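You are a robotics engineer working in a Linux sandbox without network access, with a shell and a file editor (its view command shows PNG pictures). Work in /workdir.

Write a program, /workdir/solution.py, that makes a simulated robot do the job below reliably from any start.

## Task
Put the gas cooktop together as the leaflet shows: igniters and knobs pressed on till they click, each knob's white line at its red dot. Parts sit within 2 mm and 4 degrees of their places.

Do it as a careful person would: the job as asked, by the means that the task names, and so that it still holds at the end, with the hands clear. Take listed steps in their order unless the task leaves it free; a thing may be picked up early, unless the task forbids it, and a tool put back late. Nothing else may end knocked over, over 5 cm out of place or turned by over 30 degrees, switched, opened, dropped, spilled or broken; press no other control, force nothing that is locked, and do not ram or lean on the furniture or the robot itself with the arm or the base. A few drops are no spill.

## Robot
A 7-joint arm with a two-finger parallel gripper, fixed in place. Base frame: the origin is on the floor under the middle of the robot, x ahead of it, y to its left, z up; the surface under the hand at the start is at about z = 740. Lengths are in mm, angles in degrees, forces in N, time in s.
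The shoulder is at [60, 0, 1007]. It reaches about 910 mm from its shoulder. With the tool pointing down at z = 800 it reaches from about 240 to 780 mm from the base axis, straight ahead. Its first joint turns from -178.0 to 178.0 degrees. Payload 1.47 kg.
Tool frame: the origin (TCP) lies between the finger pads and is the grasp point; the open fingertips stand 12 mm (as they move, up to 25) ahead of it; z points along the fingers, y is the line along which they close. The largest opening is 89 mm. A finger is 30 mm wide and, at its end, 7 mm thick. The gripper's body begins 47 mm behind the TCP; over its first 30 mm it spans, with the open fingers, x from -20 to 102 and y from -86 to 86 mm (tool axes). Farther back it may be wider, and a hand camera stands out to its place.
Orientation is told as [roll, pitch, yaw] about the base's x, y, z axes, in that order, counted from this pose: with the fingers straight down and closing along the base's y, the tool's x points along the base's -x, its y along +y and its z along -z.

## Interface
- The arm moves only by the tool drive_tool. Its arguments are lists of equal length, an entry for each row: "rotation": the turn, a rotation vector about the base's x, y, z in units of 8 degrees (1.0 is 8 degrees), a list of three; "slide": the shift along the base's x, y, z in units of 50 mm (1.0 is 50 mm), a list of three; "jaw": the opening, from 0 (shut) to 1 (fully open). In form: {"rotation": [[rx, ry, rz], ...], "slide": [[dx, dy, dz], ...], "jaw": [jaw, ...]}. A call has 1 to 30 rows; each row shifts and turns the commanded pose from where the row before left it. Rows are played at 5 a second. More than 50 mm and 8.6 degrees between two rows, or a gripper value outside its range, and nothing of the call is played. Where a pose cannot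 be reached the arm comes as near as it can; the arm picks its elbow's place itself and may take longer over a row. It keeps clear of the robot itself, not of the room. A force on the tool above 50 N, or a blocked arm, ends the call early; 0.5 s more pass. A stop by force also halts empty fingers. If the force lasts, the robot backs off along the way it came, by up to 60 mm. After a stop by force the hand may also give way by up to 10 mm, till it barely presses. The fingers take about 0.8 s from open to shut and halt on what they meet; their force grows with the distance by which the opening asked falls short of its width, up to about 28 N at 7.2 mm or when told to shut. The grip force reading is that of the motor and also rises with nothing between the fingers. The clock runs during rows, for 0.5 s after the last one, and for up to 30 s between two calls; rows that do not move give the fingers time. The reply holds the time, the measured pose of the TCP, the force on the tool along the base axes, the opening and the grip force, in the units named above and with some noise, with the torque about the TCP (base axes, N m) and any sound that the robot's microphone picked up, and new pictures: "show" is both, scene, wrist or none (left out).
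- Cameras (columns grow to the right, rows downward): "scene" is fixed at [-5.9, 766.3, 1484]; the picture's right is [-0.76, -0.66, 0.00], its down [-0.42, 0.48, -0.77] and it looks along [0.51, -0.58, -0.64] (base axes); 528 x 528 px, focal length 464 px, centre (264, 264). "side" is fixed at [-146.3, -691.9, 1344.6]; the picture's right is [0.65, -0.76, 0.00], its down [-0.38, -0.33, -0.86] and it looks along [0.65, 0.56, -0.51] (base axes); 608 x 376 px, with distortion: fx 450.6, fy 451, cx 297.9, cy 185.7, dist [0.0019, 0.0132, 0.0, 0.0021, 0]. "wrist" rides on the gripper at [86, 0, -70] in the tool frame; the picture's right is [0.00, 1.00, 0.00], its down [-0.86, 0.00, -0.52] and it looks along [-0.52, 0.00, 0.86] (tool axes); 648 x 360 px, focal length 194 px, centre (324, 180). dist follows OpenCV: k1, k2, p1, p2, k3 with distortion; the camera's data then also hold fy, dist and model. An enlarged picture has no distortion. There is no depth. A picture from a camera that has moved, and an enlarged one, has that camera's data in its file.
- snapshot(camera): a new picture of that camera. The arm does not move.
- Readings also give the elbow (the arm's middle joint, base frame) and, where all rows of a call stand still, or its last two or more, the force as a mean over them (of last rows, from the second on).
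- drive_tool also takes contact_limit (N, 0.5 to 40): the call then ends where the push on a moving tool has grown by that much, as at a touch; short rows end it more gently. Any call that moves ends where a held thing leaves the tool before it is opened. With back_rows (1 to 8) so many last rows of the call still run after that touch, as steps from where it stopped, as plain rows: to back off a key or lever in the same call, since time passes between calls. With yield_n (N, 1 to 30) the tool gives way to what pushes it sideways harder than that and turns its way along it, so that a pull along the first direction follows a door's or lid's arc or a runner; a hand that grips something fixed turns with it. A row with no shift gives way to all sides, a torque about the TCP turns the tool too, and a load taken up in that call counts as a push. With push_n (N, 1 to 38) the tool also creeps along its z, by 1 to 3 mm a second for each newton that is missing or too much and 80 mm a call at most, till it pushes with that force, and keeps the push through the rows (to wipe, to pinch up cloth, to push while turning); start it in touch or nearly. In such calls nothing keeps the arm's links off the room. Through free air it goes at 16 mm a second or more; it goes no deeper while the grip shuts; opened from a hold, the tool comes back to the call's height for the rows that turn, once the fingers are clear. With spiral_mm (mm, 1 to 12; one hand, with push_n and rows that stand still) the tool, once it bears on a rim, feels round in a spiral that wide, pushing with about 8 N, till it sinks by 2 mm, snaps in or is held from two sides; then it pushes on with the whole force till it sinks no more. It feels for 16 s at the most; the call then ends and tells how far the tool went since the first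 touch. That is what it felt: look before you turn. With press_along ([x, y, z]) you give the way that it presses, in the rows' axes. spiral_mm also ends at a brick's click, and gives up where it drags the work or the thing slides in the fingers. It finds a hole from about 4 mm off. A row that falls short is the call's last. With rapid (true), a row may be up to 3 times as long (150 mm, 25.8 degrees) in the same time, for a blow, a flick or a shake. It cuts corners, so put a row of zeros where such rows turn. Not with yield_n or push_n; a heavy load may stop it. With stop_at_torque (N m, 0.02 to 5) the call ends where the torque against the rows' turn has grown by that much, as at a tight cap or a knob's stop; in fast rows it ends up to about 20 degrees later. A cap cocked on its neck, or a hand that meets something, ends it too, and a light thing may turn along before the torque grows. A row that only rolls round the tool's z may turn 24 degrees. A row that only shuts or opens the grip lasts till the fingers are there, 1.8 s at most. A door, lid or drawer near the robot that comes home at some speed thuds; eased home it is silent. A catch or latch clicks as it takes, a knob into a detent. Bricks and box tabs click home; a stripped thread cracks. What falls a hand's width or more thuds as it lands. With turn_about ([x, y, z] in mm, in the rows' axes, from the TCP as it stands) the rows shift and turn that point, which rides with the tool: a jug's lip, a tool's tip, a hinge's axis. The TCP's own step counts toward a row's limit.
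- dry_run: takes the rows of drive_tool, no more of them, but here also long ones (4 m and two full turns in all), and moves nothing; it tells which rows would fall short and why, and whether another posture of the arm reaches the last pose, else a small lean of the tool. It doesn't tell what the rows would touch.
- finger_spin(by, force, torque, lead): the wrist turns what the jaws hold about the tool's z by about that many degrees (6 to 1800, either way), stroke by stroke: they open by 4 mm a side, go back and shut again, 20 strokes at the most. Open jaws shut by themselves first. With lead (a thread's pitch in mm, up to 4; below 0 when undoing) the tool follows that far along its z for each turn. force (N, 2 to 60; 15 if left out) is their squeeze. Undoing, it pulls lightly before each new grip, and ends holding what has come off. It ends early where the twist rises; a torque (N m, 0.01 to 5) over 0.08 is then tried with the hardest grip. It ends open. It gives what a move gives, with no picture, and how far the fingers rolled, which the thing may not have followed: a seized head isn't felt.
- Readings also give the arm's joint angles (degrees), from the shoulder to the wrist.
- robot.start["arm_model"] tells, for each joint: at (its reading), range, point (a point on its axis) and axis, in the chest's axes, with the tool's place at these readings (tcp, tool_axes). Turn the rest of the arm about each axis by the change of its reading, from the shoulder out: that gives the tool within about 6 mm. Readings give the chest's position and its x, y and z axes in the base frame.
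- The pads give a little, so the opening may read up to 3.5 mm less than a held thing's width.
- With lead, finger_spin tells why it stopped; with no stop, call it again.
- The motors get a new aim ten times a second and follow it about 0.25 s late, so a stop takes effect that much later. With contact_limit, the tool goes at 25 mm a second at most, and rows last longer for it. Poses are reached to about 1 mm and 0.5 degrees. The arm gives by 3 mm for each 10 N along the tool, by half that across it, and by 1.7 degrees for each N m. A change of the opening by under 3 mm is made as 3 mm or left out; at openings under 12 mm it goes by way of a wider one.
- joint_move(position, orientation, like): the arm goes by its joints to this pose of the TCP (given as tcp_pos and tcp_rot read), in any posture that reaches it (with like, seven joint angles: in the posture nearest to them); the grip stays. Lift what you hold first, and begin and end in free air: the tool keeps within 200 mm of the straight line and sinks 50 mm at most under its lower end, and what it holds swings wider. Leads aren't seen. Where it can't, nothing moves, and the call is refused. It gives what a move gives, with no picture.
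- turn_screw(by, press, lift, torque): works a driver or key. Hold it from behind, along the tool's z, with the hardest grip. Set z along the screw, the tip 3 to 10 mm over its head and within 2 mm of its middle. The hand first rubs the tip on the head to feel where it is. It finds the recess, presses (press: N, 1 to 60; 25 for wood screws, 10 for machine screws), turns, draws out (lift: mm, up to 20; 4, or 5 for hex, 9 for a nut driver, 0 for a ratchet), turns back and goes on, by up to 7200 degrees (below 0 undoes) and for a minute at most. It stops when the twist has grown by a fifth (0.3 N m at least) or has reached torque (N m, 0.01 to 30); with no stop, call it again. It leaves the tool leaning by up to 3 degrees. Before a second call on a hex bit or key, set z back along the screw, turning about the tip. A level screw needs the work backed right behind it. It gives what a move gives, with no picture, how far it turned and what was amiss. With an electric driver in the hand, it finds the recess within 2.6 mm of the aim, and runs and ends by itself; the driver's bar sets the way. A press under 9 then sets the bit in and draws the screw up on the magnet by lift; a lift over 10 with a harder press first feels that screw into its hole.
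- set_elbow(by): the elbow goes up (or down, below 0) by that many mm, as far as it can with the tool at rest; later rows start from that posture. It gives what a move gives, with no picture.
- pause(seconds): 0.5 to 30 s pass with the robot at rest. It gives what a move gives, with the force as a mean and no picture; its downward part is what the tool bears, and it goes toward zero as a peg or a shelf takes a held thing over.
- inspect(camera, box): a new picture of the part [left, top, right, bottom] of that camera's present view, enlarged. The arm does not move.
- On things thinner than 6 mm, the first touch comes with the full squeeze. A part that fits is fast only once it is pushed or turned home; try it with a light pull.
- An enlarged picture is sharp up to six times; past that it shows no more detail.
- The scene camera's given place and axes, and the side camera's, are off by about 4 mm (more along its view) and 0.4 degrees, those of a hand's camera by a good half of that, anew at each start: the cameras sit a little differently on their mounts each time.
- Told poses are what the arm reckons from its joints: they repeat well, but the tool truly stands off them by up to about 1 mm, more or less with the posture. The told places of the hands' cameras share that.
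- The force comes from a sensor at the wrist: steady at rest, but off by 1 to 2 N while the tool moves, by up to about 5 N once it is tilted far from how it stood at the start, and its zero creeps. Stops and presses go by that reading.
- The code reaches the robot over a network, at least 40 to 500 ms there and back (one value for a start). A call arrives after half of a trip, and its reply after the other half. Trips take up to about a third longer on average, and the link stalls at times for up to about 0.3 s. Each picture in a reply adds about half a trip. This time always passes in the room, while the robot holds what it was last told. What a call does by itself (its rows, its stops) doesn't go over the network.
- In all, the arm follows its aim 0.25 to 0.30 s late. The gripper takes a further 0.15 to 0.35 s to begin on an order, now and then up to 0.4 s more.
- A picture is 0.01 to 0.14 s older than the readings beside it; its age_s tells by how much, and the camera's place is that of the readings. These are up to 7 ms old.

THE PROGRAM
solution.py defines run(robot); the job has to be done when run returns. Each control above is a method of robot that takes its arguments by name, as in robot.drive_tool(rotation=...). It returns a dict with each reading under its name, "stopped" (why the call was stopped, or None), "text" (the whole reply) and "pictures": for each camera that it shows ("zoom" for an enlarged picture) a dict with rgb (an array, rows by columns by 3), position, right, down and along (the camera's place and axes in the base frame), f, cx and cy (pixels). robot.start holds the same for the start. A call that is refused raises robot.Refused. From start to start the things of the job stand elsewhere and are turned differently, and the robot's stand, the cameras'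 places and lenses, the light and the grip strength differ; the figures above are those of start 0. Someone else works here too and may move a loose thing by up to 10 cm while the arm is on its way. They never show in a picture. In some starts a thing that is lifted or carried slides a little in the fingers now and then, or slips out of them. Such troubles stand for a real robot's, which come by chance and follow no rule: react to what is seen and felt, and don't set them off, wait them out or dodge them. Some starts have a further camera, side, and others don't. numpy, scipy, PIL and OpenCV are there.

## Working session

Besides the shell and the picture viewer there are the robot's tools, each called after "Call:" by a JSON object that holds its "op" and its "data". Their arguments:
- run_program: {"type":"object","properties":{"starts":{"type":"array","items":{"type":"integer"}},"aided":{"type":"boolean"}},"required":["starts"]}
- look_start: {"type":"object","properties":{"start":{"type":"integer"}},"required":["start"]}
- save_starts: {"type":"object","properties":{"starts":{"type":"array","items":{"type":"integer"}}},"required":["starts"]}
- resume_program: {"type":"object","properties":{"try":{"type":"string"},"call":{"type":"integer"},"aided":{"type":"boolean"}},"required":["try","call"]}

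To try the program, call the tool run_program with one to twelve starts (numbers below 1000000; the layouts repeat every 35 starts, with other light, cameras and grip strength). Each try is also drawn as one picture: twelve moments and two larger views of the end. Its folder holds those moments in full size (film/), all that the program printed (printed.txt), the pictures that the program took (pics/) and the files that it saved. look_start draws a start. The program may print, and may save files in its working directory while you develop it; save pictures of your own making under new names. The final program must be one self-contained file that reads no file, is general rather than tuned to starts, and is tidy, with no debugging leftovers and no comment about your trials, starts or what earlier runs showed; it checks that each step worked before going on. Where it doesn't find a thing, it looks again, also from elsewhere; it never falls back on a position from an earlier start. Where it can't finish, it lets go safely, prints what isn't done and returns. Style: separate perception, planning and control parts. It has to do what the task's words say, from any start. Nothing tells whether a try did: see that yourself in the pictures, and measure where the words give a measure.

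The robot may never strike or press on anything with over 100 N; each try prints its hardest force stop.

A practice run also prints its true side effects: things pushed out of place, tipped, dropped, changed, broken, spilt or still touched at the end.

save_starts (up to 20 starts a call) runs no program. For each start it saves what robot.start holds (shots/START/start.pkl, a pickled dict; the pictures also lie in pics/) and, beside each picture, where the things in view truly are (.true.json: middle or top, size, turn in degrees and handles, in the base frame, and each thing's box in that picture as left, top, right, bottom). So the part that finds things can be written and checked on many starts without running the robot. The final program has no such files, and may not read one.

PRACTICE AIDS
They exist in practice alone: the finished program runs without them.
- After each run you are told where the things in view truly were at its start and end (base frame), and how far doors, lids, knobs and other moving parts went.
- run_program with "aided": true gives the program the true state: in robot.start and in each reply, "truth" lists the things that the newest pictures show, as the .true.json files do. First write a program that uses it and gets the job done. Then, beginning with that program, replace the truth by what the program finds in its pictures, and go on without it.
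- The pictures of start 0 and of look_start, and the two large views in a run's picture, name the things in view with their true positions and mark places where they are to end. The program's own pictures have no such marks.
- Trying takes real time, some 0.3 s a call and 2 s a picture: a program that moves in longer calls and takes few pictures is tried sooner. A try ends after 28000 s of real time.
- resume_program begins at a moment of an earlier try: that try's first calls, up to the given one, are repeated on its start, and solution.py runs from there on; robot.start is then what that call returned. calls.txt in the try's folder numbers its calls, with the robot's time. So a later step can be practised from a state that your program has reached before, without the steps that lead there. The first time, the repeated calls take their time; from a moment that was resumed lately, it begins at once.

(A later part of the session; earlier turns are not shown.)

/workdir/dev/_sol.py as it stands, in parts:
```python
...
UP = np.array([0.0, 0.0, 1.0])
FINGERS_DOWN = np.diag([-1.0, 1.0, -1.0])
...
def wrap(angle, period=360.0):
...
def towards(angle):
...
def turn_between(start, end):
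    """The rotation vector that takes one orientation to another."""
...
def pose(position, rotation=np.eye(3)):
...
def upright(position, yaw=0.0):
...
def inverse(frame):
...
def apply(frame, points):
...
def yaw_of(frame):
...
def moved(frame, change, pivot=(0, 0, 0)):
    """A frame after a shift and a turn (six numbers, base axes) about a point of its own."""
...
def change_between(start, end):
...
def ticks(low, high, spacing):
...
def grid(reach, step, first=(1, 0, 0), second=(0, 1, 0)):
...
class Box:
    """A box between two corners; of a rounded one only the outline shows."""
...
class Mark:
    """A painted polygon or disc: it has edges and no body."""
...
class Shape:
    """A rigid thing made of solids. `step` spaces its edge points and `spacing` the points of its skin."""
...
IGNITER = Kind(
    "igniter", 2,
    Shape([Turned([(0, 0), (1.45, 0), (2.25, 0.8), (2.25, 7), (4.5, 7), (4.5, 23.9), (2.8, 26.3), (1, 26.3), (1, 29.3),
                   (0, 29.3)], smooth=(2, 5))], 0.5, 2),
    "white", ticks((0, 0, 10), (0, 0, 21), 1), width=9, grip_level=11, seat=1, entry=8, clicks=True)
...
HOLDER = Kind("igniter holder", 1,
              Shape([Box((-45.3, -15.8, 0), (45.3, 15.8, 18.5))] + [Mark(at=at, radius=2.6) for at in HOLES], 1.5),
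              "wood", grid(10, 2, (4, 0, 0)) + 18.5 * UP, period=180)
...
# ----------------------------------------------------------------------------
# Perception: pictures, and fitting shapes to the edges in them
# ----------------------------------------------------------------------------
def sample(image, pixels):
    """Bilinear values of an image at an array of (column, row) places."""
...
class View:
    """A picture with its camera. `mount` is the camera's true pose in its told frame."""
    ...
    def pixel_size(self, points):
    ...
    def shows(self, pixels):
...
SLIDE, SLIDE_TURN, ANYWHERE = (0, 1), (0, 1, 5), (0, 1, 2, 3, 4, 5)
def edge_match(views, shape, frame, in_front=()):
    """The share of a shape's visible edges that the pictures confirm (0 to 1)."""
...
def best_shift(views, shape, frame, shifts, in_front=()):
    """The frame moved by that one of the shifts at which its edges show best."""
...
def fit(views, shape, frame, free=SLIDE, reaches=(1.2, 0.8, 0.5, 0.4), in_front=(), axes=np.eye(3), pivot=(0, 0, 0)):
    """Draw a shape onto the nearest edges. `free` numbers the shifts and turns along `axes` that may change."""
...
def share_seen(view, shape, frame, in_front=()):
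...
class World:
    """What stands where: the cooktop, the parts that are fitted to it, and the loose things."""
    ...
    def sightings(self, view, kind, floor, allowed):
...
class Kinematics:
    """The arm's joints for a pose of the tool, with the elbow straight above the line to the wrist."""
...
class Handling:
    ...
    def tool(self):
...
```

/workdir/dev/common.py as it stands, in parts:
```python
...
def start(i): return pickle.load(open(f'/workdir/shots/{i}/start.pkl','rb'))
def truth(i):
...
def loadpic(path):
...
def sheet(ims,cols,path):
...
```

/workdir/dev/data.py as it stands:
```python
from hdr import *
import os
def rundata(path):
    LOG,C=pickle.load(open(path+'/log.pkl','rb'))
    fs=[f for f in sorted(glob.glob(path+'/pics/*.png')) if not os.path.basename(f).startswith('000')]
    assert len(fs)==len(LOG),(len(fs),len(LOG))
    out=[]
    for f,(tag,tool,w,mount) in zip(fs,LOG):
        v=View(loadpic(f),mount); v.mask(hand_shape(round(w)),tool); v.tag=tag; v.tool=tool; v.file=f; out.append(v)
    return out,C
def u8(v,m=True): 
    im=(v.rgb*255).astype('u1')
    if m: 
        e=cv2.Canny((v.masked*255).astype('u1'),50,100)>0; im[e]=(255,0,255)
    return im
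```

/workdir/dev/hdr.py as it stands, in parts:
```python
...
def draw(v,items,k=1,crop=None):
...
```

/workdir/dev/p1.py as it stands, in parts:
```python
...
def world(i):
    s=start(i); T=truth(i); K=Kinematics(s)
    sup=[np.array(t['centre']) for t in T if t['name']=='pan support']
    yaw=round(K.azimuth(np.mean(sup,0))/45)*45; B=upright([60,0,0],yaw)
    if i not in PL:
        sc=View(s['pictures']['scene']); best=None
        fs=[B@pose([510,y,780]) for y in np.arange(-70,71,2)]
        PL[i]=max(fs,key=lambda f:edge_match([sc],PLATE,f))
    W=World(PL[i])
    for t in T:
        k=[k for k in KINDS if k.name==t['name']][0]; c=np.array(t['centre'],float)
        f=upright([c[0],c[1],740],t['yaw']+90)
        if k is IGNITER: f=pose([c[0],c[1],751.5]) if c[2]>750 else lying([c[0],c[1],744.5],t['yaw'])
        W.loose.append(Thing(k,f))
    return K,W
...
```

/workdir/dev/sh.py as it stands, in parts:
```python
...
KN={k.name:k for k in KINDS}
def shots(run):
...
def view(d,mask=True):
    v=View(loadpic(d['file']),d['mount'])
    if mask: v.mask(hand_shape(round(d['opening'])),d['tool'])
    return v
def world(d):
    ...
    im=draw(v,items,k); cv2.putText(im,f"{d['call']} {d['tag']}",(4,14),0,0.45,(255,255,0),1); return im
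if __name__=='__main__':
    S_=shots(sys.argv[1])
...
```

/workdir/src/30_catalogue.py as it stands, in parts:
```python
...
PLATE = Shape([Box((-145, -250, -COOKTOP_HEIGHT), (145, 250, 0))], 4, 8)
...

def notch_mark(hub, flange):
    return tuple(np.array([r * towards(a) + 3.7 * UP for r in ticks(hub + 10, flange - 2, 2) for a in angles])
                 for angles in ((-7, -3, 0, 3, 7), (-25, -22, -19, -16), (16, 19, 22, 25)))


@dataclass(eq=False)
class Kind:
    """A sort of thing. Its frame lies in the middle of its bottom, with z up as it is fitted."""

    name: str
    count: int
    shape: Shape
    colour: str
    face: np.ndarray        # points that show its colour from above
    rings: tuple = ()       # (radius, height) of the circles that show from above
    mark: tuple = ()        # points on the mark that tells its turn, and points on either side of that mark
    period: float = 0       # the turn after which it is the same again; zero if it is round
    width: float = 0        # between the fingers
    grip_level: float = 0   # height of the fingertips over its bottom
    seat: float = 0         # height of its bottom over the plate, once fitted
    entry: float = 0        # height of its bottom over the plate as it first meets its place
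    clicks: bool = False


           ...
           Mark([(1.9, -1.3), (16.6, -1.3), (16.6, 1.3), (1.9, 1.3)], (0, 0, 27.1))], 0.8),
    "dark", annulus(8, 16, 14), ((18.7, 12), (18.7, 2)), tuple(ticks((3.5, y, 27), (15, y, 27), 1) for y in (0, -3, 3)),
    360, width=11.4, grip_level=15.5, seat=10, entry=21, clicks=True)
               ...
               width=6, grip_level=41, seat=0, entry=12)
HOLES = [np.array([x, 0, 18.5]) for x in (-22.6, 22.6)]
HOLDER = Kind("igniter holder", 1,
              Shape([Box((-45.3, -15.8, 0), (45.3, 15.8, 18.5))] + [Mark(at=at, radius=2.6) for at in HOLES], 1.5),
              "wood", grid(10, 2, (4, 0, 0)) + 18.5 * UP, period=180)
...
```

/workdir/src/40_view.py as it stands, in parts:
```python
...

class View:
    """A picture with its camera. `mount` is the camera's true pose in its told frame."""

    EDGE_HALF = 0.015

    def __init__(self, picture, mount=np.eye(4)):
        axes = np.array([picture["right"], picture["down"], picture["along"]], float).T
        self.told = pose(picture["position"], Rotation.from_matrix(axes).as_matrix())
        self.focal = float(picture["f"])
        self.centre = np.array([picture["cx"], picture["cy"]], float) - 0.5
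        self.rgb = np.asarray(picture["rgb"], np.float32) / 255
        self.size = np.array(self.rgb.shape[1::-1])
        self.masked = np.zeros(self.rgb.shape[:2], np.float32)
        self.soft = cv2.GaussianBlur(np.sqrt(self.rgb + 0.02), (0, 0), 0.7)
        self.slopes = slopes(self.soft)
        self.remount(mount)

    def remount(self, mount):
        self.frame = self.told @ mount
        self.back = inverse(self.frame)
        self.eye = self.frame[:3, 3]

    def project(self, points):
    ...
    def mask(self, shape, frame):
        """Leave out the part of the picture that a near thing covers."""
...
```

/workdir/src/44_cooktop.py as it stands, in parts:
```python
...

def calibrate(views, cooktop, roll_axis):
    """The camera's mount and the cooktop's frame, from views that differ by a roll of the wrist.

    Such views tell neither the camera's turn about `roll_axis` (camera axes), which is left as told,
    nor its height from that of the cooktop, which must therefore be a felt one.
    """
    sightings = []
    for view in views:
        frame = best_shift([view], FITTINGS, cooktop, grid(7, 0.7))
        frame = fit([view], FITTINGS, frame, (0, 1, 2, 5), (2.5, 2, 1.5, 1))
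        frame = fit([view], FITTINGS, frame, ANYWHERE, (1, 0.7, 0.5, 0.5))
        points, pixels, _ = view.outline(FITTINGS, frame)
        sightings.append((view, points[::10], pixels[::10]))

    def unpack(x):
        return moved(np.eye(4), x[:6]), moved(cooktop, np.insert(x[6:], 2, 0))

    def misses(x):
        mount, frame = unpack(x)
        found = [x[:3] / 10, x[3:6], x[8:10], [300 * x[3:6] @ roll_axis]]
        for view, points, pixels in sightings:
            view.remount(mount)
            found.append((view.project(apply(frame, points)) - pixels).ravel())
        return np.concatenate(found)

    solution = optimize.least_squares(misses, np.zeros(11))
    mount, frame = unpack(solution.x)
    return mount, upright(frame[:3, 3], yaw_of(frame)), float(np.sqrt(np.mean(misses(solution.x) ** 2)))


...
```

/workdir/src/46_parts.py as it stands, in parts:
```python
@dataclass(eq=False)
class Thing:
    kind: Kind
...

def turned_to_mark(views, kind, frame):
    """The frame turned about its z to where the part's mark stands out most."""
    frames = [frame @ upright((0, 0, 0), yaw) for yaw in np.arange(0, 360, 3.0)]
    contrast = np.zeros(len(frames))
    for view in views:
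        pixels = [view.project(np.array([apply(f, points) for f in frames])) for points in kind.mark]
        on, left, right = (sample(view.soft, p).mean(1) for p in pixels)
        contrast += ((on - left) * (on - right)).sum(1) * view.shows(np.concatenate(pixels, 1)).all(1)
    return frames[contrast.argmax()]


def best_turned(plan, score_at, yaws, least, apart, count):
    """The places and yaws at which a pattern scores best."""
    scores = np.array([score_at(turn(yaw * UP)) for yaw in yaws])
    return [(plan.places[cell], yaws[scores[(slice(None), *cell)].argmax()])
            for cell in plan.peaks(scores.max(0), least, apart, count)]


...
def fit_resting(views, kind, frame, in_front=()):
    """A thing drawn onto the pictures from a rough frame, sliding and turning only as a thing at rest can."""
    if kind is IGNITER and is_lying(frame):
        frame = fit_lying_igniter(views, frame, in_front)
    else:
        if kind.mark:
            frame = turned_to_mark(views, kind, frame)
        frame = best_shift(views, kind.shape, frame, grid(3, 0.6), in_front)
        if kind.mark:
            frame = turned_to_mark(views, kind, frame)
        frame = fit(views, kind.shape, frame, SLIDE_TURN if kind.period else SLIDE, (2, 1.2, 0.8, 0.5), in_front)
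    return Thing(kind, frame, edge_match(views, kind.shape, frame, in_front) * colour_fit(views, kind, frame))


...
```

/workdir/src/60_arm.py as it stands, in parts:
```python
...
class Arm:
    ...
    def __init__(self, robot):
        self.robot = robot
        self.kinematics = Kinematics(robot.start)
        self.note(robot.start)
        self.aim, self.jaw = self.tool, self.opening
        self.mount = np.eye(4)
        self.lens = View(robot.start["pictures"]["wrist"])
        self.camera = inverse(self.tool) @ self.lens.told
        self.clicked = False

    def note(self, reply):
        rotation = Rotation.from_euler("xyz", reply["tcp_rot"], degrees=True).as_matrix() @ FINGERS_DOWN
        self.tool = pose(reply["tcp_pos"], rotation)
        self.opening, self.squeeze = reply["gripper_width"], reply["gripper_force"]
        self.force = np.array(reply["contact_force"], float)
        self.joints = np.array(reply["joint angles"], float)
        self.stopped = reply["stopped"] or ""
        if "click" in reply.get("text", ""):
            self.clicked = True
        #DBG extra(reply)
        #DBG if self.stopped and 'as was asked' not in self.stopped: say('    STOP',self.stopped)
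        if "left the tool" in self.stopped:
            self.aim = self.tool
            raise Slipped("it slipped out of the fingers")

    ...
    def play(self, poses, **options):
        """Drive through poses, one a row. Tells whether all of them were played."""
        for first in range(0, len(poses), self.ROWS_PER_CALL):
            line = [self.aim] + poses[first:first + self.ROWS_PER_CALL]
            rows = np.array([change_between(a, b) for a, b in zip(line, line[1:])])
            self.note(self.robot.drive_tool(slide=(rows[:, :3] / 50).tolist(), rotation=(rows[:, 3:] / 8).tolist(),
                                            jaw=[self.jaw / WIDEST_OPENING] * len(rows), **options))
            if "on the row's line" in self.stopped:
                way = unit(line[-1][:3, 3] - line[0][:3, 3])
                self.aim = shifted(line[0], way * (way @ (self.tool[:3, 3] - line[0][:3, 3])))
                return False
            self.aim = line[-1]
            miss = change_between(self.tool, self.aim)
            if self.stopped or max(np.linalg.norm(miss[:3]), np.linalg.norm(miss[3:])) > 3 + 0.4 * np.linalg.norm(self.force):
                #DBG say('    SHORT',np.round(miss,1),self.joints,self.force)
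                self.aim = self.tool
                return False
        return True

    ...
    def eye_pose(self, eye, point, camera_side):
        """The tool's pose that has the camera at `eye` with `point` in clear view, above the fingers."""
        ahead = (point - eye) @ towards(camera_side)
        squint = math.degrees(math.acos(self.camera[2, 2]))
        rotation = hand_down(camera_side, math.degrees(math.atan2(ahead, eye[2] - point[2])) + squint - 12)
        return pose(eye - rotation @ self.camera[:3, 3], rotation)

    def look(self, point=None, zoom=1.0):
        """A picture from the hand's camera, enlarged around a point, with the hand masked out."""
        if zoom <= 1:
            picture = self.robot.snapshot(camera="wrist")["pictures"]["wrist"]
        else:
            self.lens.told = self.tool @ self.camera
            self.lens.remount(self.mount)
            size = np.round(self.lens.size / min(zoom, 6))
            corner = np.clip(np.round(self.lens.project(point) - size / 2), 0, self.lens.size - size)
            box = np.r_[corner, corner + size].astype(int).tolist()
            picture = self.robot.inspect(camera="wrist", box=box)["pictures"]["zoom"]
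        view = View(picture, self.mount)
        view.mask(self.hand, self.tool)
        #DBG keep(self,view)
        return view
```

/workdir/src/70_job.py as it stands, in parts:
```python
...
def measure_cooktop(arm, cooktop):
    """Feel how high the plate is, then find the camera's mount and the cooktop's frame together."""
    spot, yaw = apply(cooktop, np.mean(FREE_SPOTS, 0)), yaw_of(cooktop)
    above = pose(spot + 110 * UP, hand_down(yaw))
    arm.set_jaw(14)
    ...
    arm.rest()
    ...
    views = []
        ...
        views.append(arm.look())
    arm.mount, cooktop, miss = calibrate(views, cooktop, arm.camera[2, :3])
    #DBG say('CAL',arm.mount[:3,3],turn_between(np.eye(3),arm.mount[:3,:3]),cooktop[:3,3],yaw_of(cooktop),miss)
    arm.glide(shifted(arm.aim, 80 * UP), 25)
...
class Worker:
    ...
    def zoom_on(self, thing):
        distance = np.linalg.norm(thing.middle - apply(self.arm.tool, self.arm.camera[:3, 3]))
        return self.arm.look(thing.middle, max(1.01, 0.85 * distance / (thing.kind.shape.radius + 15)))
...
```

View /tmp/a.png

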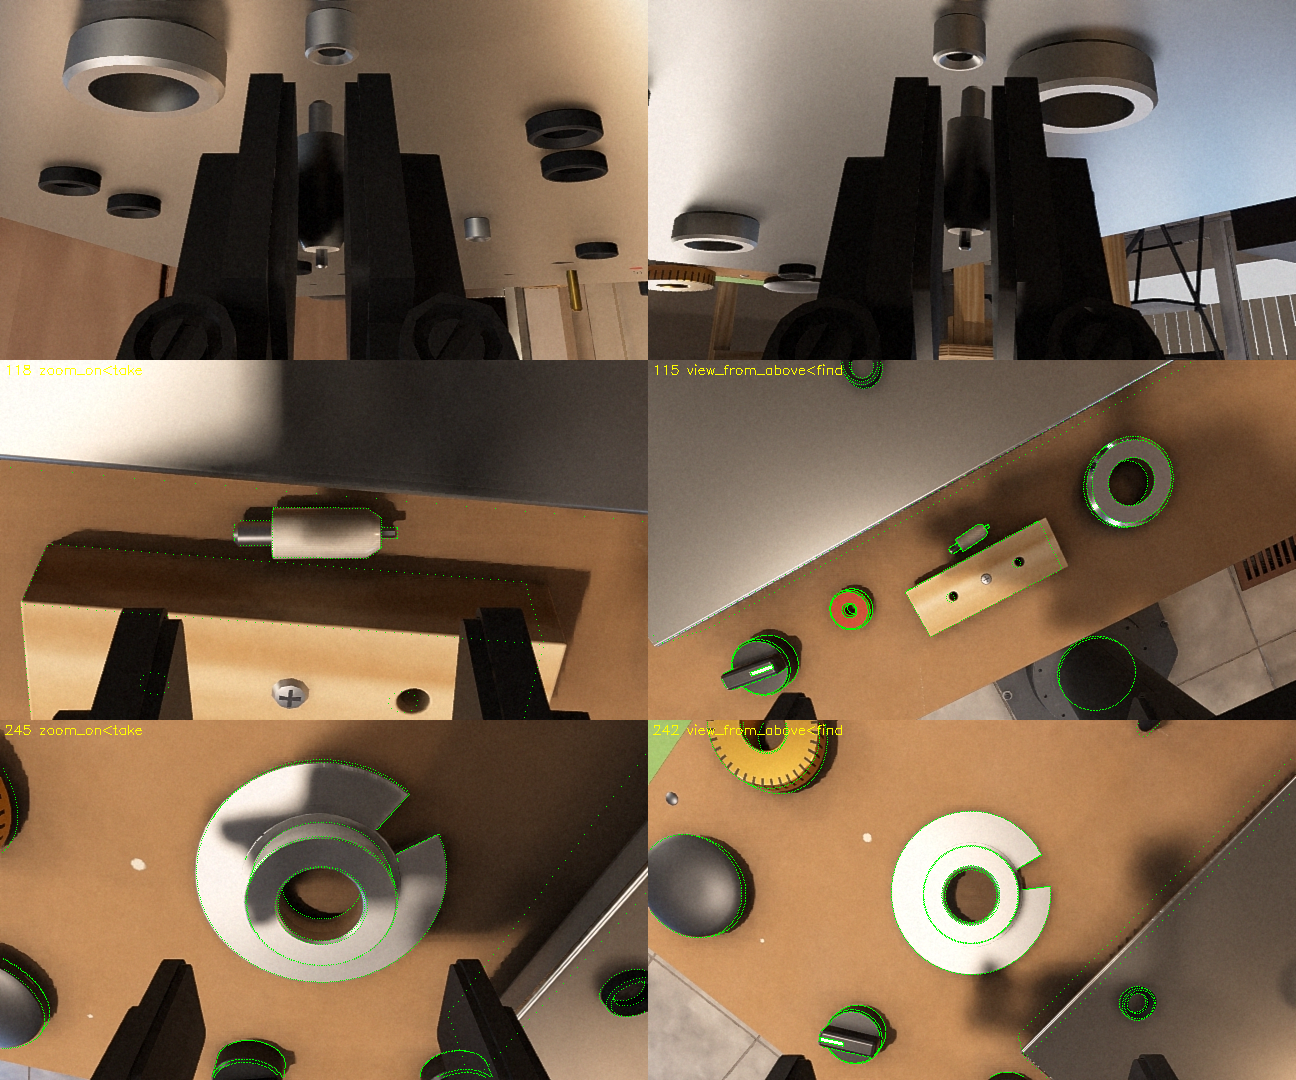

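```bash
cd /workdir/dev; cat > i1.py <<'E'
from sh import *
S_=shots('013'); ims=[]
for c in (76,164):
    d=S_[c]; v=view(d,False); F=d['tool']@d['load'][1]
    print(v.focal, d['load'][1])
    v0=v.rgb.copy()
    v.rgb=np.clip(cv2.GaussianBlur(v0,(0,0),0.8)*2,0,1)**0.5
    im=cv2.resize((v.rgb*255).astype('u1'),None,fx=3,fy=3,interpolation=cv2.INTER_CUBIC)
    ims.append(im[200:900,810:1130])
    ims.append(draw(v,[(IGNITER.shape,F)],3)[200:900,810:1130])
sheet(ims,4,'/tmp/a.png')
E
python i1.py
```

```text
747.0 [[ 0.87  0.   -0.5  -1.65]
 [ 0.   -1.    0.   -0.01]
 [-0.5  -0.   -0.87 38.07]
 [ 0.    0.    0.    1.  ]]
749.6 [[ 0.87 -0.   -0.5  -1.47]
 [ 0.   -1.    0.   -0.04]
 [-0.5  -0.   -0.87 38.91]
 [ 0.    0.    0.    1.  ]]
```

View /tmp/a.png

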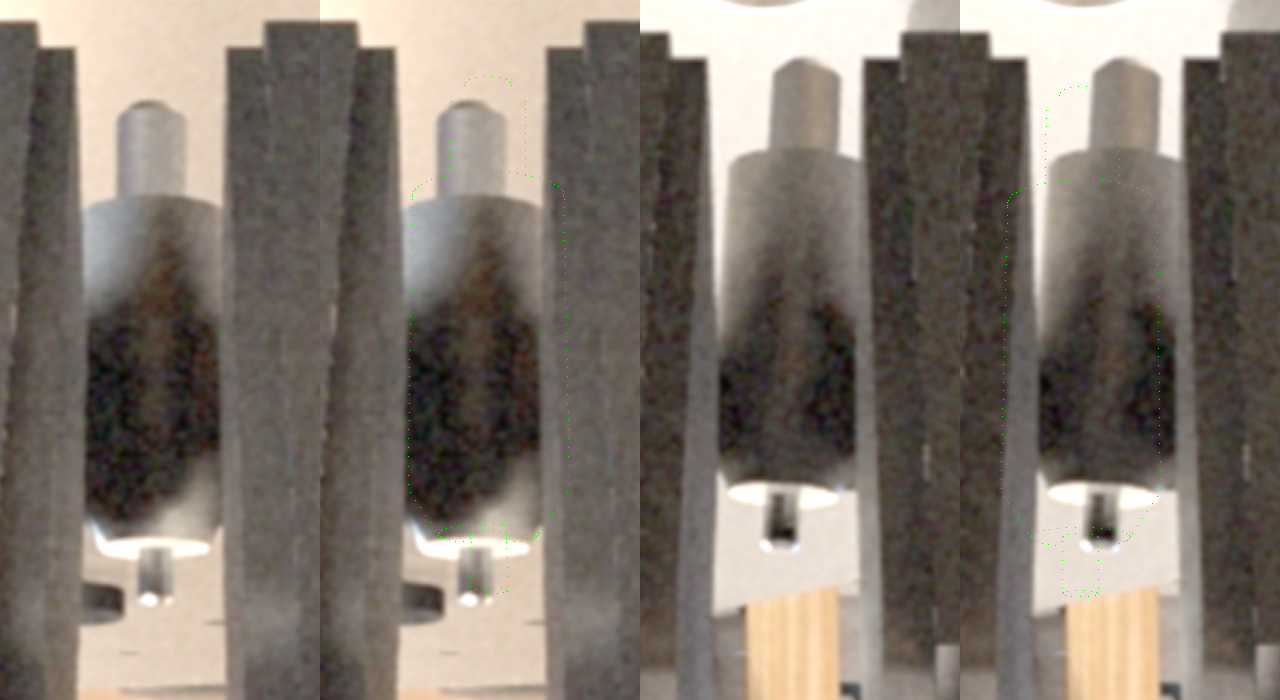

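```bash
cd /workdir/dev; cat > i2.py <<'E'
from sh import *
S_=shots('013'); s=start(0)
T0=pose(s['tcp_pos'],Rotation.from_euler('xyz',s['tcp_rot'],degrees=True).as_matrix()@FINGERS_DOWN)
cam=inverse(T0)@View(s['pictures']['wrist']).told
for c,d in S_.items():
    if 'survey' in d['tag'] and c>40: continue
    v=view(d,False); print(c,d['tag'],np.round(change_between(d['tool'],v.told@inverse(cam)),1),loadpic(d['file']).get('age_s'))
E
python i2.py
```

```text
2 locate_cooktop<run [-3.1 -1.  -0.1 -0.2  0.1 -0.2] 0.023
4 locate_cooktop<run [-2.7 -1.3 -0.8 -0.2 -0.  -0.1] 0.042
6 locate_cooktop<run [-2.5 -2.  -0.8 -0.2 -0.1 -0.1] 0.029
14 measure_cooktop<run [-1.9  0.2 -0.4 -0.1  0.1  0. ] 0.031
16 measure_cooktop<run [-2.7 -1.4 -0.2 -0.2  0.  -0.1] 0.027
18 measure_cooktop<run [-1.9 -2.5 -0.1 -0.2 -0.1 -0.1] 0.043
20 measure_cooktop<run [-0.3 -2.1  0.1 -0.1 -0.1 -0.1] 0.042
25 survey<run [-2.5 -2.5 -0.6 -0.2 -0.1 -0.1] 0.03
27 survey<run [-2.8 -1.8 -0.8 -0.2 -0.1 -0.1] 0.03
29 survey<run [-2.8 -2.2 -0.5 -0.3  0.1 -0.1] 0.026
31 survey<run [-2.6 -1.7 -0.7 -0.2 -0.1  0. ] 0.056
33 survey<run [-2.  -1.6 -0.5 -0.3 -0.3  0. ] 0.032
35 survey<run [-2.6 -2.3 -1.1 -0.2 -0.2 -0.1] 0.038
37 survey<run [-2.4 -2.  -0.9 -0.2 -0.1 -0.1] 0.044
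44 view_from_above<find [-2.8 -1.7 -0.4 -0.2 -0.1 -0. ] 0.054
50 zoom_on<take [-0.1 -2.3  0.2 -0.  -0.2 -0. ] 0.041
61 sight_cooktop<stage_igniter [-0.4 -2.4 -0.7 -0.1 -0.  -0.1] 0.04
62 zoom_on<stage_igniter [-0.6 -2.4 -0.9 -0.1 -0.  -0.1] 0.036
66 zoom_on<take [-2.1 -0.4 -1.4 -0.2  0.  -0. ] 0.041
75 sight_cooktop<put [-1.  -2.4  0.3 -0.1 -0.1  0. ] 0.037
76 zoom_on<sight_load [-0.9 -2.4  0.4 -0.1 -0.1  0. ] 0.04
115 view_from_above<find [-2.5 -1.3 -0.6 -0.2  0.   0.1] 0.023
118 zoom_on<take [-2.2 -2.1  0.  -0.1 -0.1 -0.1] 0.048
122 view_from_above<find [-2.3 -1.2 -0.5 -0.1  0.  -0. ] 0.026
125 zoom_on<take [-2.7 -2.2 -0.4 -0.2 -0.1 -0. ] 0.035
129 view_from_above<find [-2.3 -1.4 -0.5 -0.1  0.  -0. ] 0.047
132 zoom_on<take [-2.4 -2.4 -0.5 -0.2 -0.1 -0. ] 0.045
136 view_from_above<find [-2.3 -0.9 -0.1 -0.2  0.2 -0.2] 0.053
139 zoom_on<take [-2.2 -1.7 -0.2 -0.1 -0.1  0. ] 0.025
149 sight_cooktop<stage_igniter [-2.4 -2.  -0.4 -0.2 -0.1 -0. ] 0.027
150 zoom_on<stage_igniter [-2.4 -2.  -0.7 -0.2 -0.  -0. ] 0.037
153 zoom_on<take [-0.3 -2.  -1.2 -0.  -0.1 -0.2] 0.056
163 sight_cooktop<put [-2.5 -0.8  0.4 -0.2  0.   0. ] 0.048
164 zoom_on<sight_load [-2.4 -0.8  0.5 -0.2  0.   0. ] 0.051
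236 view_from_above<find [-2.6 -1.  -0.9 -0.2 -0.  -0.1] 0.031
242 view_from_above<find [-1.7 -3.  -0.4 -0.2 -0.1 -0. ] 0.048
245 zoom_on<take [-2.4 -2.4 -0.2 -0.2 -0.1 -0.1] 0.04
252 sight_cooktop<put [-1.8 -2.5 -0.6 -0.1 -0.1  0. ] 0.026
253 zoom_on<sight_load [-1.8 -2.5 -0.7 -0.1 -0.1  0. ] 0.026
259 zoom_on<put [-1.5 -2.7 -0.1 -0.1 -0.1 -0. ] 0.047
263 view_from_above<find [-2.7 -1.2 -0.8 -0.2  0.  -0.1] 0.052
268 zoom_on<take [-2.3 -0.1  0.  -0.2  0.1  0. ] 0.037
276 sight_cooktop<put [-2.4 -2.6 -0.8 -0.1 -0.1 -0. ] 0.03
277 zoom_on<sight_load [-2.4 -2.6 -0.8 -0.1 -0.  -0. ] 0.046
284 zoom_on<put [-1.7 -2.3 -0.3 -0.2 -0.2  0. ] 0.033
288 view_from_above<find [-1.4 -2.7 -0.4 -0.2 -0.2 -0.1] 0.042
291 zoom_on<take [-1.2 -2.5 -0.2 -0.1 -0.2 -0. ] 0.04
320 view_from_above<find [-1.7 -2.7 -0.6 -0.2 -0.1 -0.1] 0.032
323 zoom_on<take [-1.6 -2.6 -0.  -0.2 -0.2  0. ] 0.024
329 sight_cooktop<put [-2.  -2.4  0.  -0.2 -0.1 -0. ] 0.028
330 zoom_on<sight_load [-1.9 -2.6  0.1 -0.2 -0.1 -0.1] 0.032
```

```bash
cd /workdir/dev; cat > i2.py <<'E'
from sh import *
from data import rundata
def an(pairs,name):
    A=np.concatenate([np.c_[T[:3,:3],np.eye(3)] for T,C in pairs]); b=np.concatenate([C[:3,3]-T[:3,3] for T,C in pairs])
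    x=np.linalg.lstsq(A,b,rcond=None)[0]; print(name,len(pairs),x,(A@x-b).reshape(-1,3).std(0))
    R=[turn_between(np.eye(3),(inverse(T)@C)[:3,:3]@(inverse(pairs[0][0])@pairs[0][1])[:3,:3].T) for T,C in pairs]; print('   rot sd',np.std(R,0))
for r in ('012','013'):
    an([(d['tool'],view(d,False).told) for d in shots(r).values()],r)
for p in sorted(glob.glob('/workdir/runs/009*')+glob.glob('/workdir/runs/010*')):
    V,C=rundata(p); an([(v.tool,v.told) for v in V],p[-12:])
for i in range(6):
    s=start(i)
    T0=pose(s['tcp_pos'],Rotation.from_euler('xyz',s['tcp_rot'],degrees=True).as_matrix()@FINGERS_DOWN)
    print(i,(inverse(T0)@View(s['pictures']['wrist']).told)[:3,3],s['tcp_rot'])
E
python i2.py; cat ../start0/pics/000_wrist.json | head -c 600; cat ../runs/013_start0/pics/000_wrist.json | head -c 600
```

```text
012 19 [ 85.87   0.01 -70.61  -1.38  -1.16  -0.83] [0.21 0.26 0.14]
   rot sd [0.08 0.07 0.06]
013 72 [ 85.71  -0.06 -70.29  -1.38  -1.12  -0.43] [0.26 0.26 0.4 ]
   rot sd [0.08 0.08 0.05]
s/009_start0 28 [ 85.65   0.01 -70.52  -1.2   -1.19  -0.68] [0.21 0.34 0.2 ]
   rot sd [0.05 0.07 0.06]
s/009_start4 28 [ 85.64   0.08 -70.47   0.11  -2.06  -0.69] [0.19 0.17 0.19]
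   rot sd [0.05 0.03 0.03]
/010_start10 28 [ 85.67   0.06 -70.3   -1.75   1.05  -0.53] [0.25 0.19 0.19]
   rot sd [0.05 0.06 0.04]
/010_start17 28 [ 85.66  -0.02 -70.23  -1.69  -1.    -0.42] [0.13 0.17 0.15]
   rot sd [0.03 0.03 0.03]
/010_start19 28 [ 85.68   0.   -70.65  -1.61   0.69  -0.72] [0.25 0.2  0.21]
   rot sd [0.06 0.06 0.05]
/010_start23 28 [ 85.65   0.03 -70.38  -0.42  -2.12  -0.6 ] [0.24 0.22 0.16]
   rot sd [0.04 0.05 0.02]
/010_start26 28 [ 85.8    0.1  -70.4    0.75   1.11  -0.46] [0.2  0.28 0.19]
   rot sd [0.06 0.06 0.05]
/010_start32 28 [ 85.65  -0.03 -70.3    1.37   0.73  -0.39] [0.14 0.22 0.17]
   rot sd [0.05 0.05 0.03]
s/010_start5 28 [ 85.72   0.1  -70.12   0.55  -1.84  -0.37] [0.16 0.22 0.21]
   rot sd [0.04 0.03 0.03]
s/010_start8 28 [ 85.64   0.04 -70.6    1.67  -1.08  -0.74] [0.23 0.28 0.29]
   rot sd [0.08 0.08 0.04]
0 [ 86.88  -0.72 -69.95] [-0.1, -0.1, 0.0]
1 [ 87.08  -0.9  -69.65] [0.0, -0.1, 0.2]
2 [ 85.2   -1.75 -70.  ] [0.0, 0.0, -0.1]
3 [ 88.08  -0.08 -69.55] [-0.1, -0.1, -0.1]
4 [ 85.5  -2.1 -69.7] [0.0, 0.0, 0.0]
5 [ 85.   -1.9 -69.7] [0.0, 0.0, 0.0]
{"position": [349.3, -168.0, 1170.3], "right": [0.0001, 1.0, -0.0036], "down": [0.8547, 0.0018, 0.5191], "along": [0.5191, -0.0031, -0.8547], "f": 193.7, "cx": 324.0, "cy": 180.0, "age_s": 0.047}{"position": [349.3, -168.0, 1170.3], "right": [0.0001, 1.0, -0.0036], "down": [0.8547, 0.0018, 0.5191], "along": [0.5191, -0.0031, -0.8547], "f": 193.7, "cx": 324.0, "cy": 180.0, "age_s": 0.047}
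```

```bash
cd /workdir; python - <<'E'
p='src/40_view.py'; s=open(p).read()
s=s.replace('''class View:
    """A picture with its camera. `mount` is the camera's true pose in its told frame."""

    EDGE_HALF = 0.015

    def __init__(self, picture, mount=np.eye(4)):
        axes = np.array([picture["right"], picture["down"], picture["along"]], float).T
        self.told = pose(picture["position"], Rotation.from_matrix(axes).as_matrix())
''','''def told_camera(picture):
    axes = np.array([picture["right"], picture["down"], picture["along"]], float).T
    return pose(picture["position"], Rotation.from_matrix(axes).as_matrix())


class View:
    """A picture from the hand's camera. `mount` is the camera's pose in the frame of the tool."""

    EDGE_HALF = 0.015

    def __init__(self, picture, tool, mount):
        self.tool = tool
''')
s=s.replace("self.frame = self.told @ mount","self.frame = self.tool @ mount")
open(p,'w').write(s)
p='src/44_cooktop.py'; s=open(p).read()
s=s.replace('''def calibrate(views, cooktop, roll_axis):
    """The camera's mount and the cooktop's frame, from views that differ by a roll of the wrist.

    Such views tell neither the camera's turn about `roll_axis` (camera axes), which is left as told,
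''','''def calibrate(views, cooktop, told_mount):
    """The camera's mount and the cooktop's frame, from views that differ by a roll of the wrist.

    Such views tell neither the camera's turn about the tool's z, which is left as told,
''')
s=s.replace("return moved(np.eye(4), x[:6]), moved","return moved(told_mount, x[:6]), moved")
s=s.replace("[300 * x[3:6] @ roll_axis]","300 * x[5:6]")
open(p,'w').write(s)
p='src/60_arm.py'; s=open(p).read()
s=s.replace('''        self.mount = np.eye(4)
        self.lens = View(robot.start["pictures"]["wrist"])
        self.camera = inverse(self.tool) @ self.lens.told
        self.clicked = False
''','''        self.mount = inverse(self.tool) @ told_camera(robot.start["pictures"]["wrist"])
        self.lens = View(robot.start["pictures"]["wrist"], np.eye(4), self.mount)
''')
s=s.replace('''        self.kinematics = Kinematics(robot.start)
''','''        self.kinematics = Kinematics(robot.start)
        self.sounds = ""
''')
s=s.replace('''        if "click" in reply.get("text", ""):
            self.clicked = True
''','''        self.sounds += str(reply.get("heard", ""))
''')
s=s.replace("> 3 + 0.4 * np.linalg.norm(self.force)","> 3 + 0.8 * np.linalg.norm(self.force)")
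s=s.replace("self.camera[","self.mount[")
a=s.index('        if zoom <= 1:'); b=s.index('        view.mask(self.hand')
s=s[:a]+'''        if zoom <= 1:
            reply = self.robot.snapshot(camera="wrist")
        else:
            self.lens.remount(self.tool @ self.mount)
            size = np.round(self.lens.size / min(zoom, 6))
            corner = np.clip(np.round(self.lens.project(point) - size / 2), 0, self.lens.size - size)
            reply = self.robot.inspect(camera="wrist", box=np.r_[corner, corner + size].astype(int).tolist())
        self.note(reply)
        view = View(reply["pictures"]["wrist" if zoom <= 1 else "zoom"], self.tool, self.mount)
'''+s[b:]
open(p,'w').write(s)
p='src/70_job.py'; s=open(p).read()
s=s.replace("arm.camera[2, :3])","arm.mount)").replace("self.arm.camera[","self.arm.mount[")
s=s.replace("turn_between(np.eye(3),arm.mount[:3,:3])","turn_between(arm.lens.told0[:3,:3],arm.mount[:3,:3])").replace("turn_between(arm.lens.told0[:3,:3],arm.mount[:3,:3]),","")
open(p,'w').write(s)
# dev loaders: old runs keep the old convention
p='dev/sh.py'; s=open(p).read()
s=s.replace("v=View(loadpic(d['file']),d['mount'])","p=loadpic(d['file']); v=View(p,told_camera(p) if abs(d['mount'][0,3])<40 else d['tool'],d['mount'])")
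open(p,'w').write(s)
p='dev/data.py'; s=open(p).read()
s=s.replace("v=View(loadpic(f),mount)","p=loadpic(f); v=View(p,told_camera(p),mount)")
open(p,'w').write(s)
p='dev/p1.py'; s=open(p).read()
s=s.replace("View(s['pictures']['scene'])","View(s['pictures']['scene'],told_camera(s['pictures']['scene']),np.eye(4))")
open(p,'w').write(s)
E
cd dev; cat > h2.py <<'E'
from sh import *
from data import rundata
S_=shots('013')
def fitdims(V,F):
    x=np.array([45.3,15.8,18.5,22.6])
    mk=lambda x:Shape([Box((-x[0],-x[1],0),(x[0],x[1],x[2]))]+[Mark(at=(s*x[3],0,x[2]),radius=2.6) for s in (-1,1)],1.5)
    for it in range(3):
        for i,R in ((0,7),(1,4),(2,4),(3,2)):
            best=None
            for dlt in np.arange(-R,R+.1,0.5)/(it+1):
                y=x.copy(); y[i]+=dlt; sh=mk(y); G=fit(V,sh,F,SLIDE_TURN,(3,1.5,0.8)); m=edge_match(V,sh,G)
                if best is None or m>best[0]: best=m,y,G
            m,x,F=best
    return m,x,F
W=world(S_[118]); H=[t for t in W.loose if t.kind is HOLDER][0]
print(H.frame[:3,3],yaw_of(H.frame),H.match)
V=[view(S_[c]) for c in (115,118,122,129,44)]
m,x,F=fitdims(V,H.frame); print(m,x,F[:3,3],yaw_of(F))
E
python h2.py
```

```text
[369.1  110.52 740.18] 90.2662947981941 0.8655028128481224
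0.9523665271913595 [47.3  15.47 18.   22.35] [369.4  108.54 740.18] 90.2025883767649
```

```bash
cd /workdir/dev; export OMP_NUM_THREADS=1 OPENBLAS_NUM_THREADS=1; cat > h3.py <<'E'
from sh import *
from data import rundata
from multiprocessing import Pool
def fitdims(V,F):
    x=np.array([47.3,15.5,18,22.4])
    mk=lambda x:Shape([Box((-x[0],-x[1],0),(x[0],x[1],x[2]))]+[Mark(at=(s*x[3],0,x[2]),radius=2.6) for s in (-1,1)],1.5)
    for it in range(2):
        for i,R in ((0,7),(1,3),(2,3),(3,5)):
            best=None
            for dlt in np.arange(-R,R+.1,1)/(2*it+1):
                y=x.copy(); y[i]+=dlt; sh=mk(y); G=fit(V,sh,F,SLIDE_TURN,(3,1.5,0.8)); m=edge_match(V,sh,G)
                if best is None or m>best[0]: best=m,y,G
            m,x,F=best
    return m,x,F
def work(p):
    V,C=rundata(p); W=World(C); c=apply(C,(-200,0,-40)); best=None
    for v in V[4:]:
        for t in W.sightings(v,HOLDER,W.bench,functools.partial(W.bench_in_sight,v)):
            if best is None or t.match>best.match: best=t
    U=sorted([v for v in V[4:] if share_seen(v,*best.body)>0.9],key=lambda v:v.pixel_size(best.middle))[:3]
    m,x,F=fitdims(U,best.frame); L=inverse(C)@F
    return p[-8:],len(U),round(m,2),x,L[:3,3],round(yaw_of(L),1)
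if __name__=='__main__':
  with Pool(2) as P:
    for r in P.imap(work,sorted(glob.glob('/workdir/runs/009*')+glob.glob('/workdir/runs/010*'))): print(*r)
E
time python h3.py
```

```text
9_start0 3 0.9 [47.3  15.5  17.   23.07] [-200.35   68.38  -40.  ] 89.9
9_start4 3 0.84 [47.3  15.5  19.   21.73] [-200.46   69.14  -40.  ] 89.8
_start10 3 0.87 [47.3  15.5  18.67 20.4 ] [-199.85   64.69  -40.  ] 90.0
_start17 3 0.88 [46.97 15.5  18.   22.4 ] [-200.51   66.21  -40.  ] 90.1
_start19 3 0.91 [47.3  15.83 18.33 21.07] [-200.15   68.19  -40.  ] 90.0
_start23 3 0.85 [47.63 17.5  17.67 22.73] [-198.54   63.46  -40.  ] 90.1
_start26 3 0.86 [47.3  15.5  19.33 21.73] [-199.71   69.54  -40.  ] 90.1
_start32 3 0.9 [47.3  15.83 18.67 22.07] [-199.73   65.15  -40.  ] 90.1
0_start5 3 0.93 [46.63 15.5  19.33 21.4 ] [-200.61   68.57  -40.  ] 89.8
0_start8 3 0.92 [47.3  15.83 18.67 21.4 ] [-200.49   69.87  -40.  ] 89.9
real	2m18.226s
user	3m30.647s
sys	0m4.865s
```

```bash
cd /workdir; python - <<'E'
p='src/30_catalogue.py'; s=open(p).read()
s=s.replace("for x in (-22.6, 22.6)]","for x in (-22.2, 22.2)]").replace("Box((-45.3, -15.8, 0), (45.3, 15.8, 18.5))","Box((-47.3, -15.7, 0), (47.3, 15.7, 18.5))")
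a=s.index('def notch_mark'); b=s.index('@dataclass(eq=False)\nclass Kind')
s=s[:a]+'''def notch_mark(hub, flange):
    radii = ticks(hub + 10, flange - 1.5, 1)[:, None]
    return tuple(radii * towards(side * 11.35) + aside * towards(side * 101.35) + 3.7 * UP
                 for side in (-1, 1) for aside in (-2.5, 1.5))


'''+s[b:]
s=s.replace("# points on the mark that tells its turn, and points on either side of that mark","# points just inside and just outside each edge of the mark that tells its turn")
s=s.replace("for y in (0, -3, 3)),","for y in (-0.3, -2.8, 0.3, 2.8)),")
open(p,'w').write(s)
p='src/46_parts.py'; s=open(p).read()
a=s.index('def turned_to_mark'); b=s.index('def best_turned')
s=s[:a]+'''def turns_to_mark(views, kind, frame):
    """The turns of a frame about its z at which the part's mark stands out, the clearest first."""
    frames = [frame @ upright((0, 0, 0), yaw) for yaw in np.arange(0, 360, 1.5)]
    contrast = np.zeros(len(frames))
    for view in views:
        pixels = [view.project(np.array([apply(f, points) for f in frames])) for points in kind.mark]
        left_in, left_out, right_in, right_out = (sample(view.soft, p).mean(1) for p in pixels)
        contrast += ((left_in - left_out) * (right_in - right_out)).sum(1) * view.shows(np.hstack(pixels)).all(1)
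    peaks = (contrast == ndimage.maximum_filter1d(contrast, 15, mode="wrap")) & (contrast >= 0.4 * contrast.max())
    return [frames[i] for i in np.argsort(-contrast)[:60] if peaks[i]][:3] or [frame]


'''+s[b:]
a=s.index('        if kind.mark:\n            frame = turned_to_mark'); b=s.index('    return Thing(kind, frame, edge_match(views, kind.shape, frame, in_front) * colour_fit')
s=s[:a]+'''        frame = best_shift(views, kind.shape, turns_to_mark(views, kind, frame)[0] if kind.mark else frame,
                           grid(3, 0.6), in_front)
        fits = [fit(views, kind.shape, start, SLIDE_TURN if kind.period else SLIDE, (2, 1.2, 0.8, 0.5), in_front)
                for start in (turns_to_mark(views, kind, frame) if kind.mark else [frame])]
        frame = max(fits, key=lambda f: edge_match(views, kind.shape, f, in_front) + 0.01 * (f is fits[0]))
'''+s[b:]
open(p,'w').write(s)
E
cd dev; export OMP_NUM_THREADS=1 OPENBLAS_NUM_THREADS=1; cat > m1.py <<'E'
from sh import *
from data import rundata
from multiprocessing import Pool
def work(p):
    i=int(p.split('start')[1]); out=[]
    if '013' in p:
        S_=shots('013'); V=[view(S_[c]) for c in S_ if 20<c<246]; C=S_[44]['cooktop']
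    else: V,C=rundata(p); V=V[4:]
    pl=[(PLATE,C)]
    for t in truth(i):
        k=KN[t['name']]
        if not k.mark: continue
        F=upright([*t['centre'][:2],C[2,3]-40],t['yaw']+90); es=[]
        for v in V:
            if share_seen(v,k.shape,F,pl)<0.8 or v.pixel_size(F[:3,3])>1.3: continue
            th=fit_resting([v],k,F@upright((0,0,0),77),pl); es.append(round(wrap(yaw_of(th.frame)-yaw_of(F))))
        out.append(f"{k.name[:1]}{k.name[-4:]} {es}")
    return f'{i} '+' '.join(out).replace(', ',',')
if __name__=='__main__':
  with Pool(2) as P:
    for r in P.imap(work,sorted(glob.glob('/workdir/runs/009*')+glob.glob('/workdir/runs/010*')+glob.glob('/workdir/runs/013*'))): print(r)
E
time python m1.py
```

```text
0 lbase [0,0] sbase [0,0,-73,0] bknob [0,1,2,-77] bknob [0,-2,-1]
4 lbase [0,1,116] sbase [109,0,0,0] bknob [-2,0,0,-2] bknob [3,1,0,2]
10 lbase [0] sbase [-1,-1] bknob [0,-2] bknob [-3,-1,-2,-2,-3,-3,-3]
17 lbase [0,0] sbase [-1,-1] bknob [3,0,0,1,1] bknob [-1,-1,-1,-2,-1,-3]
19 lbase [1] sbase [0,0] bknob [-3,0,-2,0,0] bknob [-151,2,-2,-2]
23 lbase [-116] sbase [-95,0,-1] bknob [2,-1,22,-1,-1,-1,-1,-1,-1] bknob [-9,-4,-3,-3,-3,-3,-3,-2,-3,-3]
26 lbase [1,1] sbase [0,0] bknob [2,2,-2,0] bknob [1,0,-1,0]
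32 lbase [-1] sbase [-1,-1,-1] bknob [-1,-5,-4,-4,-4,-4,-4,-4,-4] bknob [1,0,-163,2,2,1,1,2,2,2,2]
5 lbase [1] sbase [0,0,173,0] bknob [0,0] bknob [4,-3,-3,-3,-3,-3,-3]
8 lbase [0,0] sbase [1,66,1,1] bknob [1,1,1,0] bknob [0,3,0]
0 lbase [0,0,0,0,0,0,0,0,0] sbase [0,1,0,1,0,1] bknob [6,1,1,1] bknob [1,0,0,0,0,0,1,1]
real	0m15.682s
user	0m19.185s
sys	0m1.431s
```

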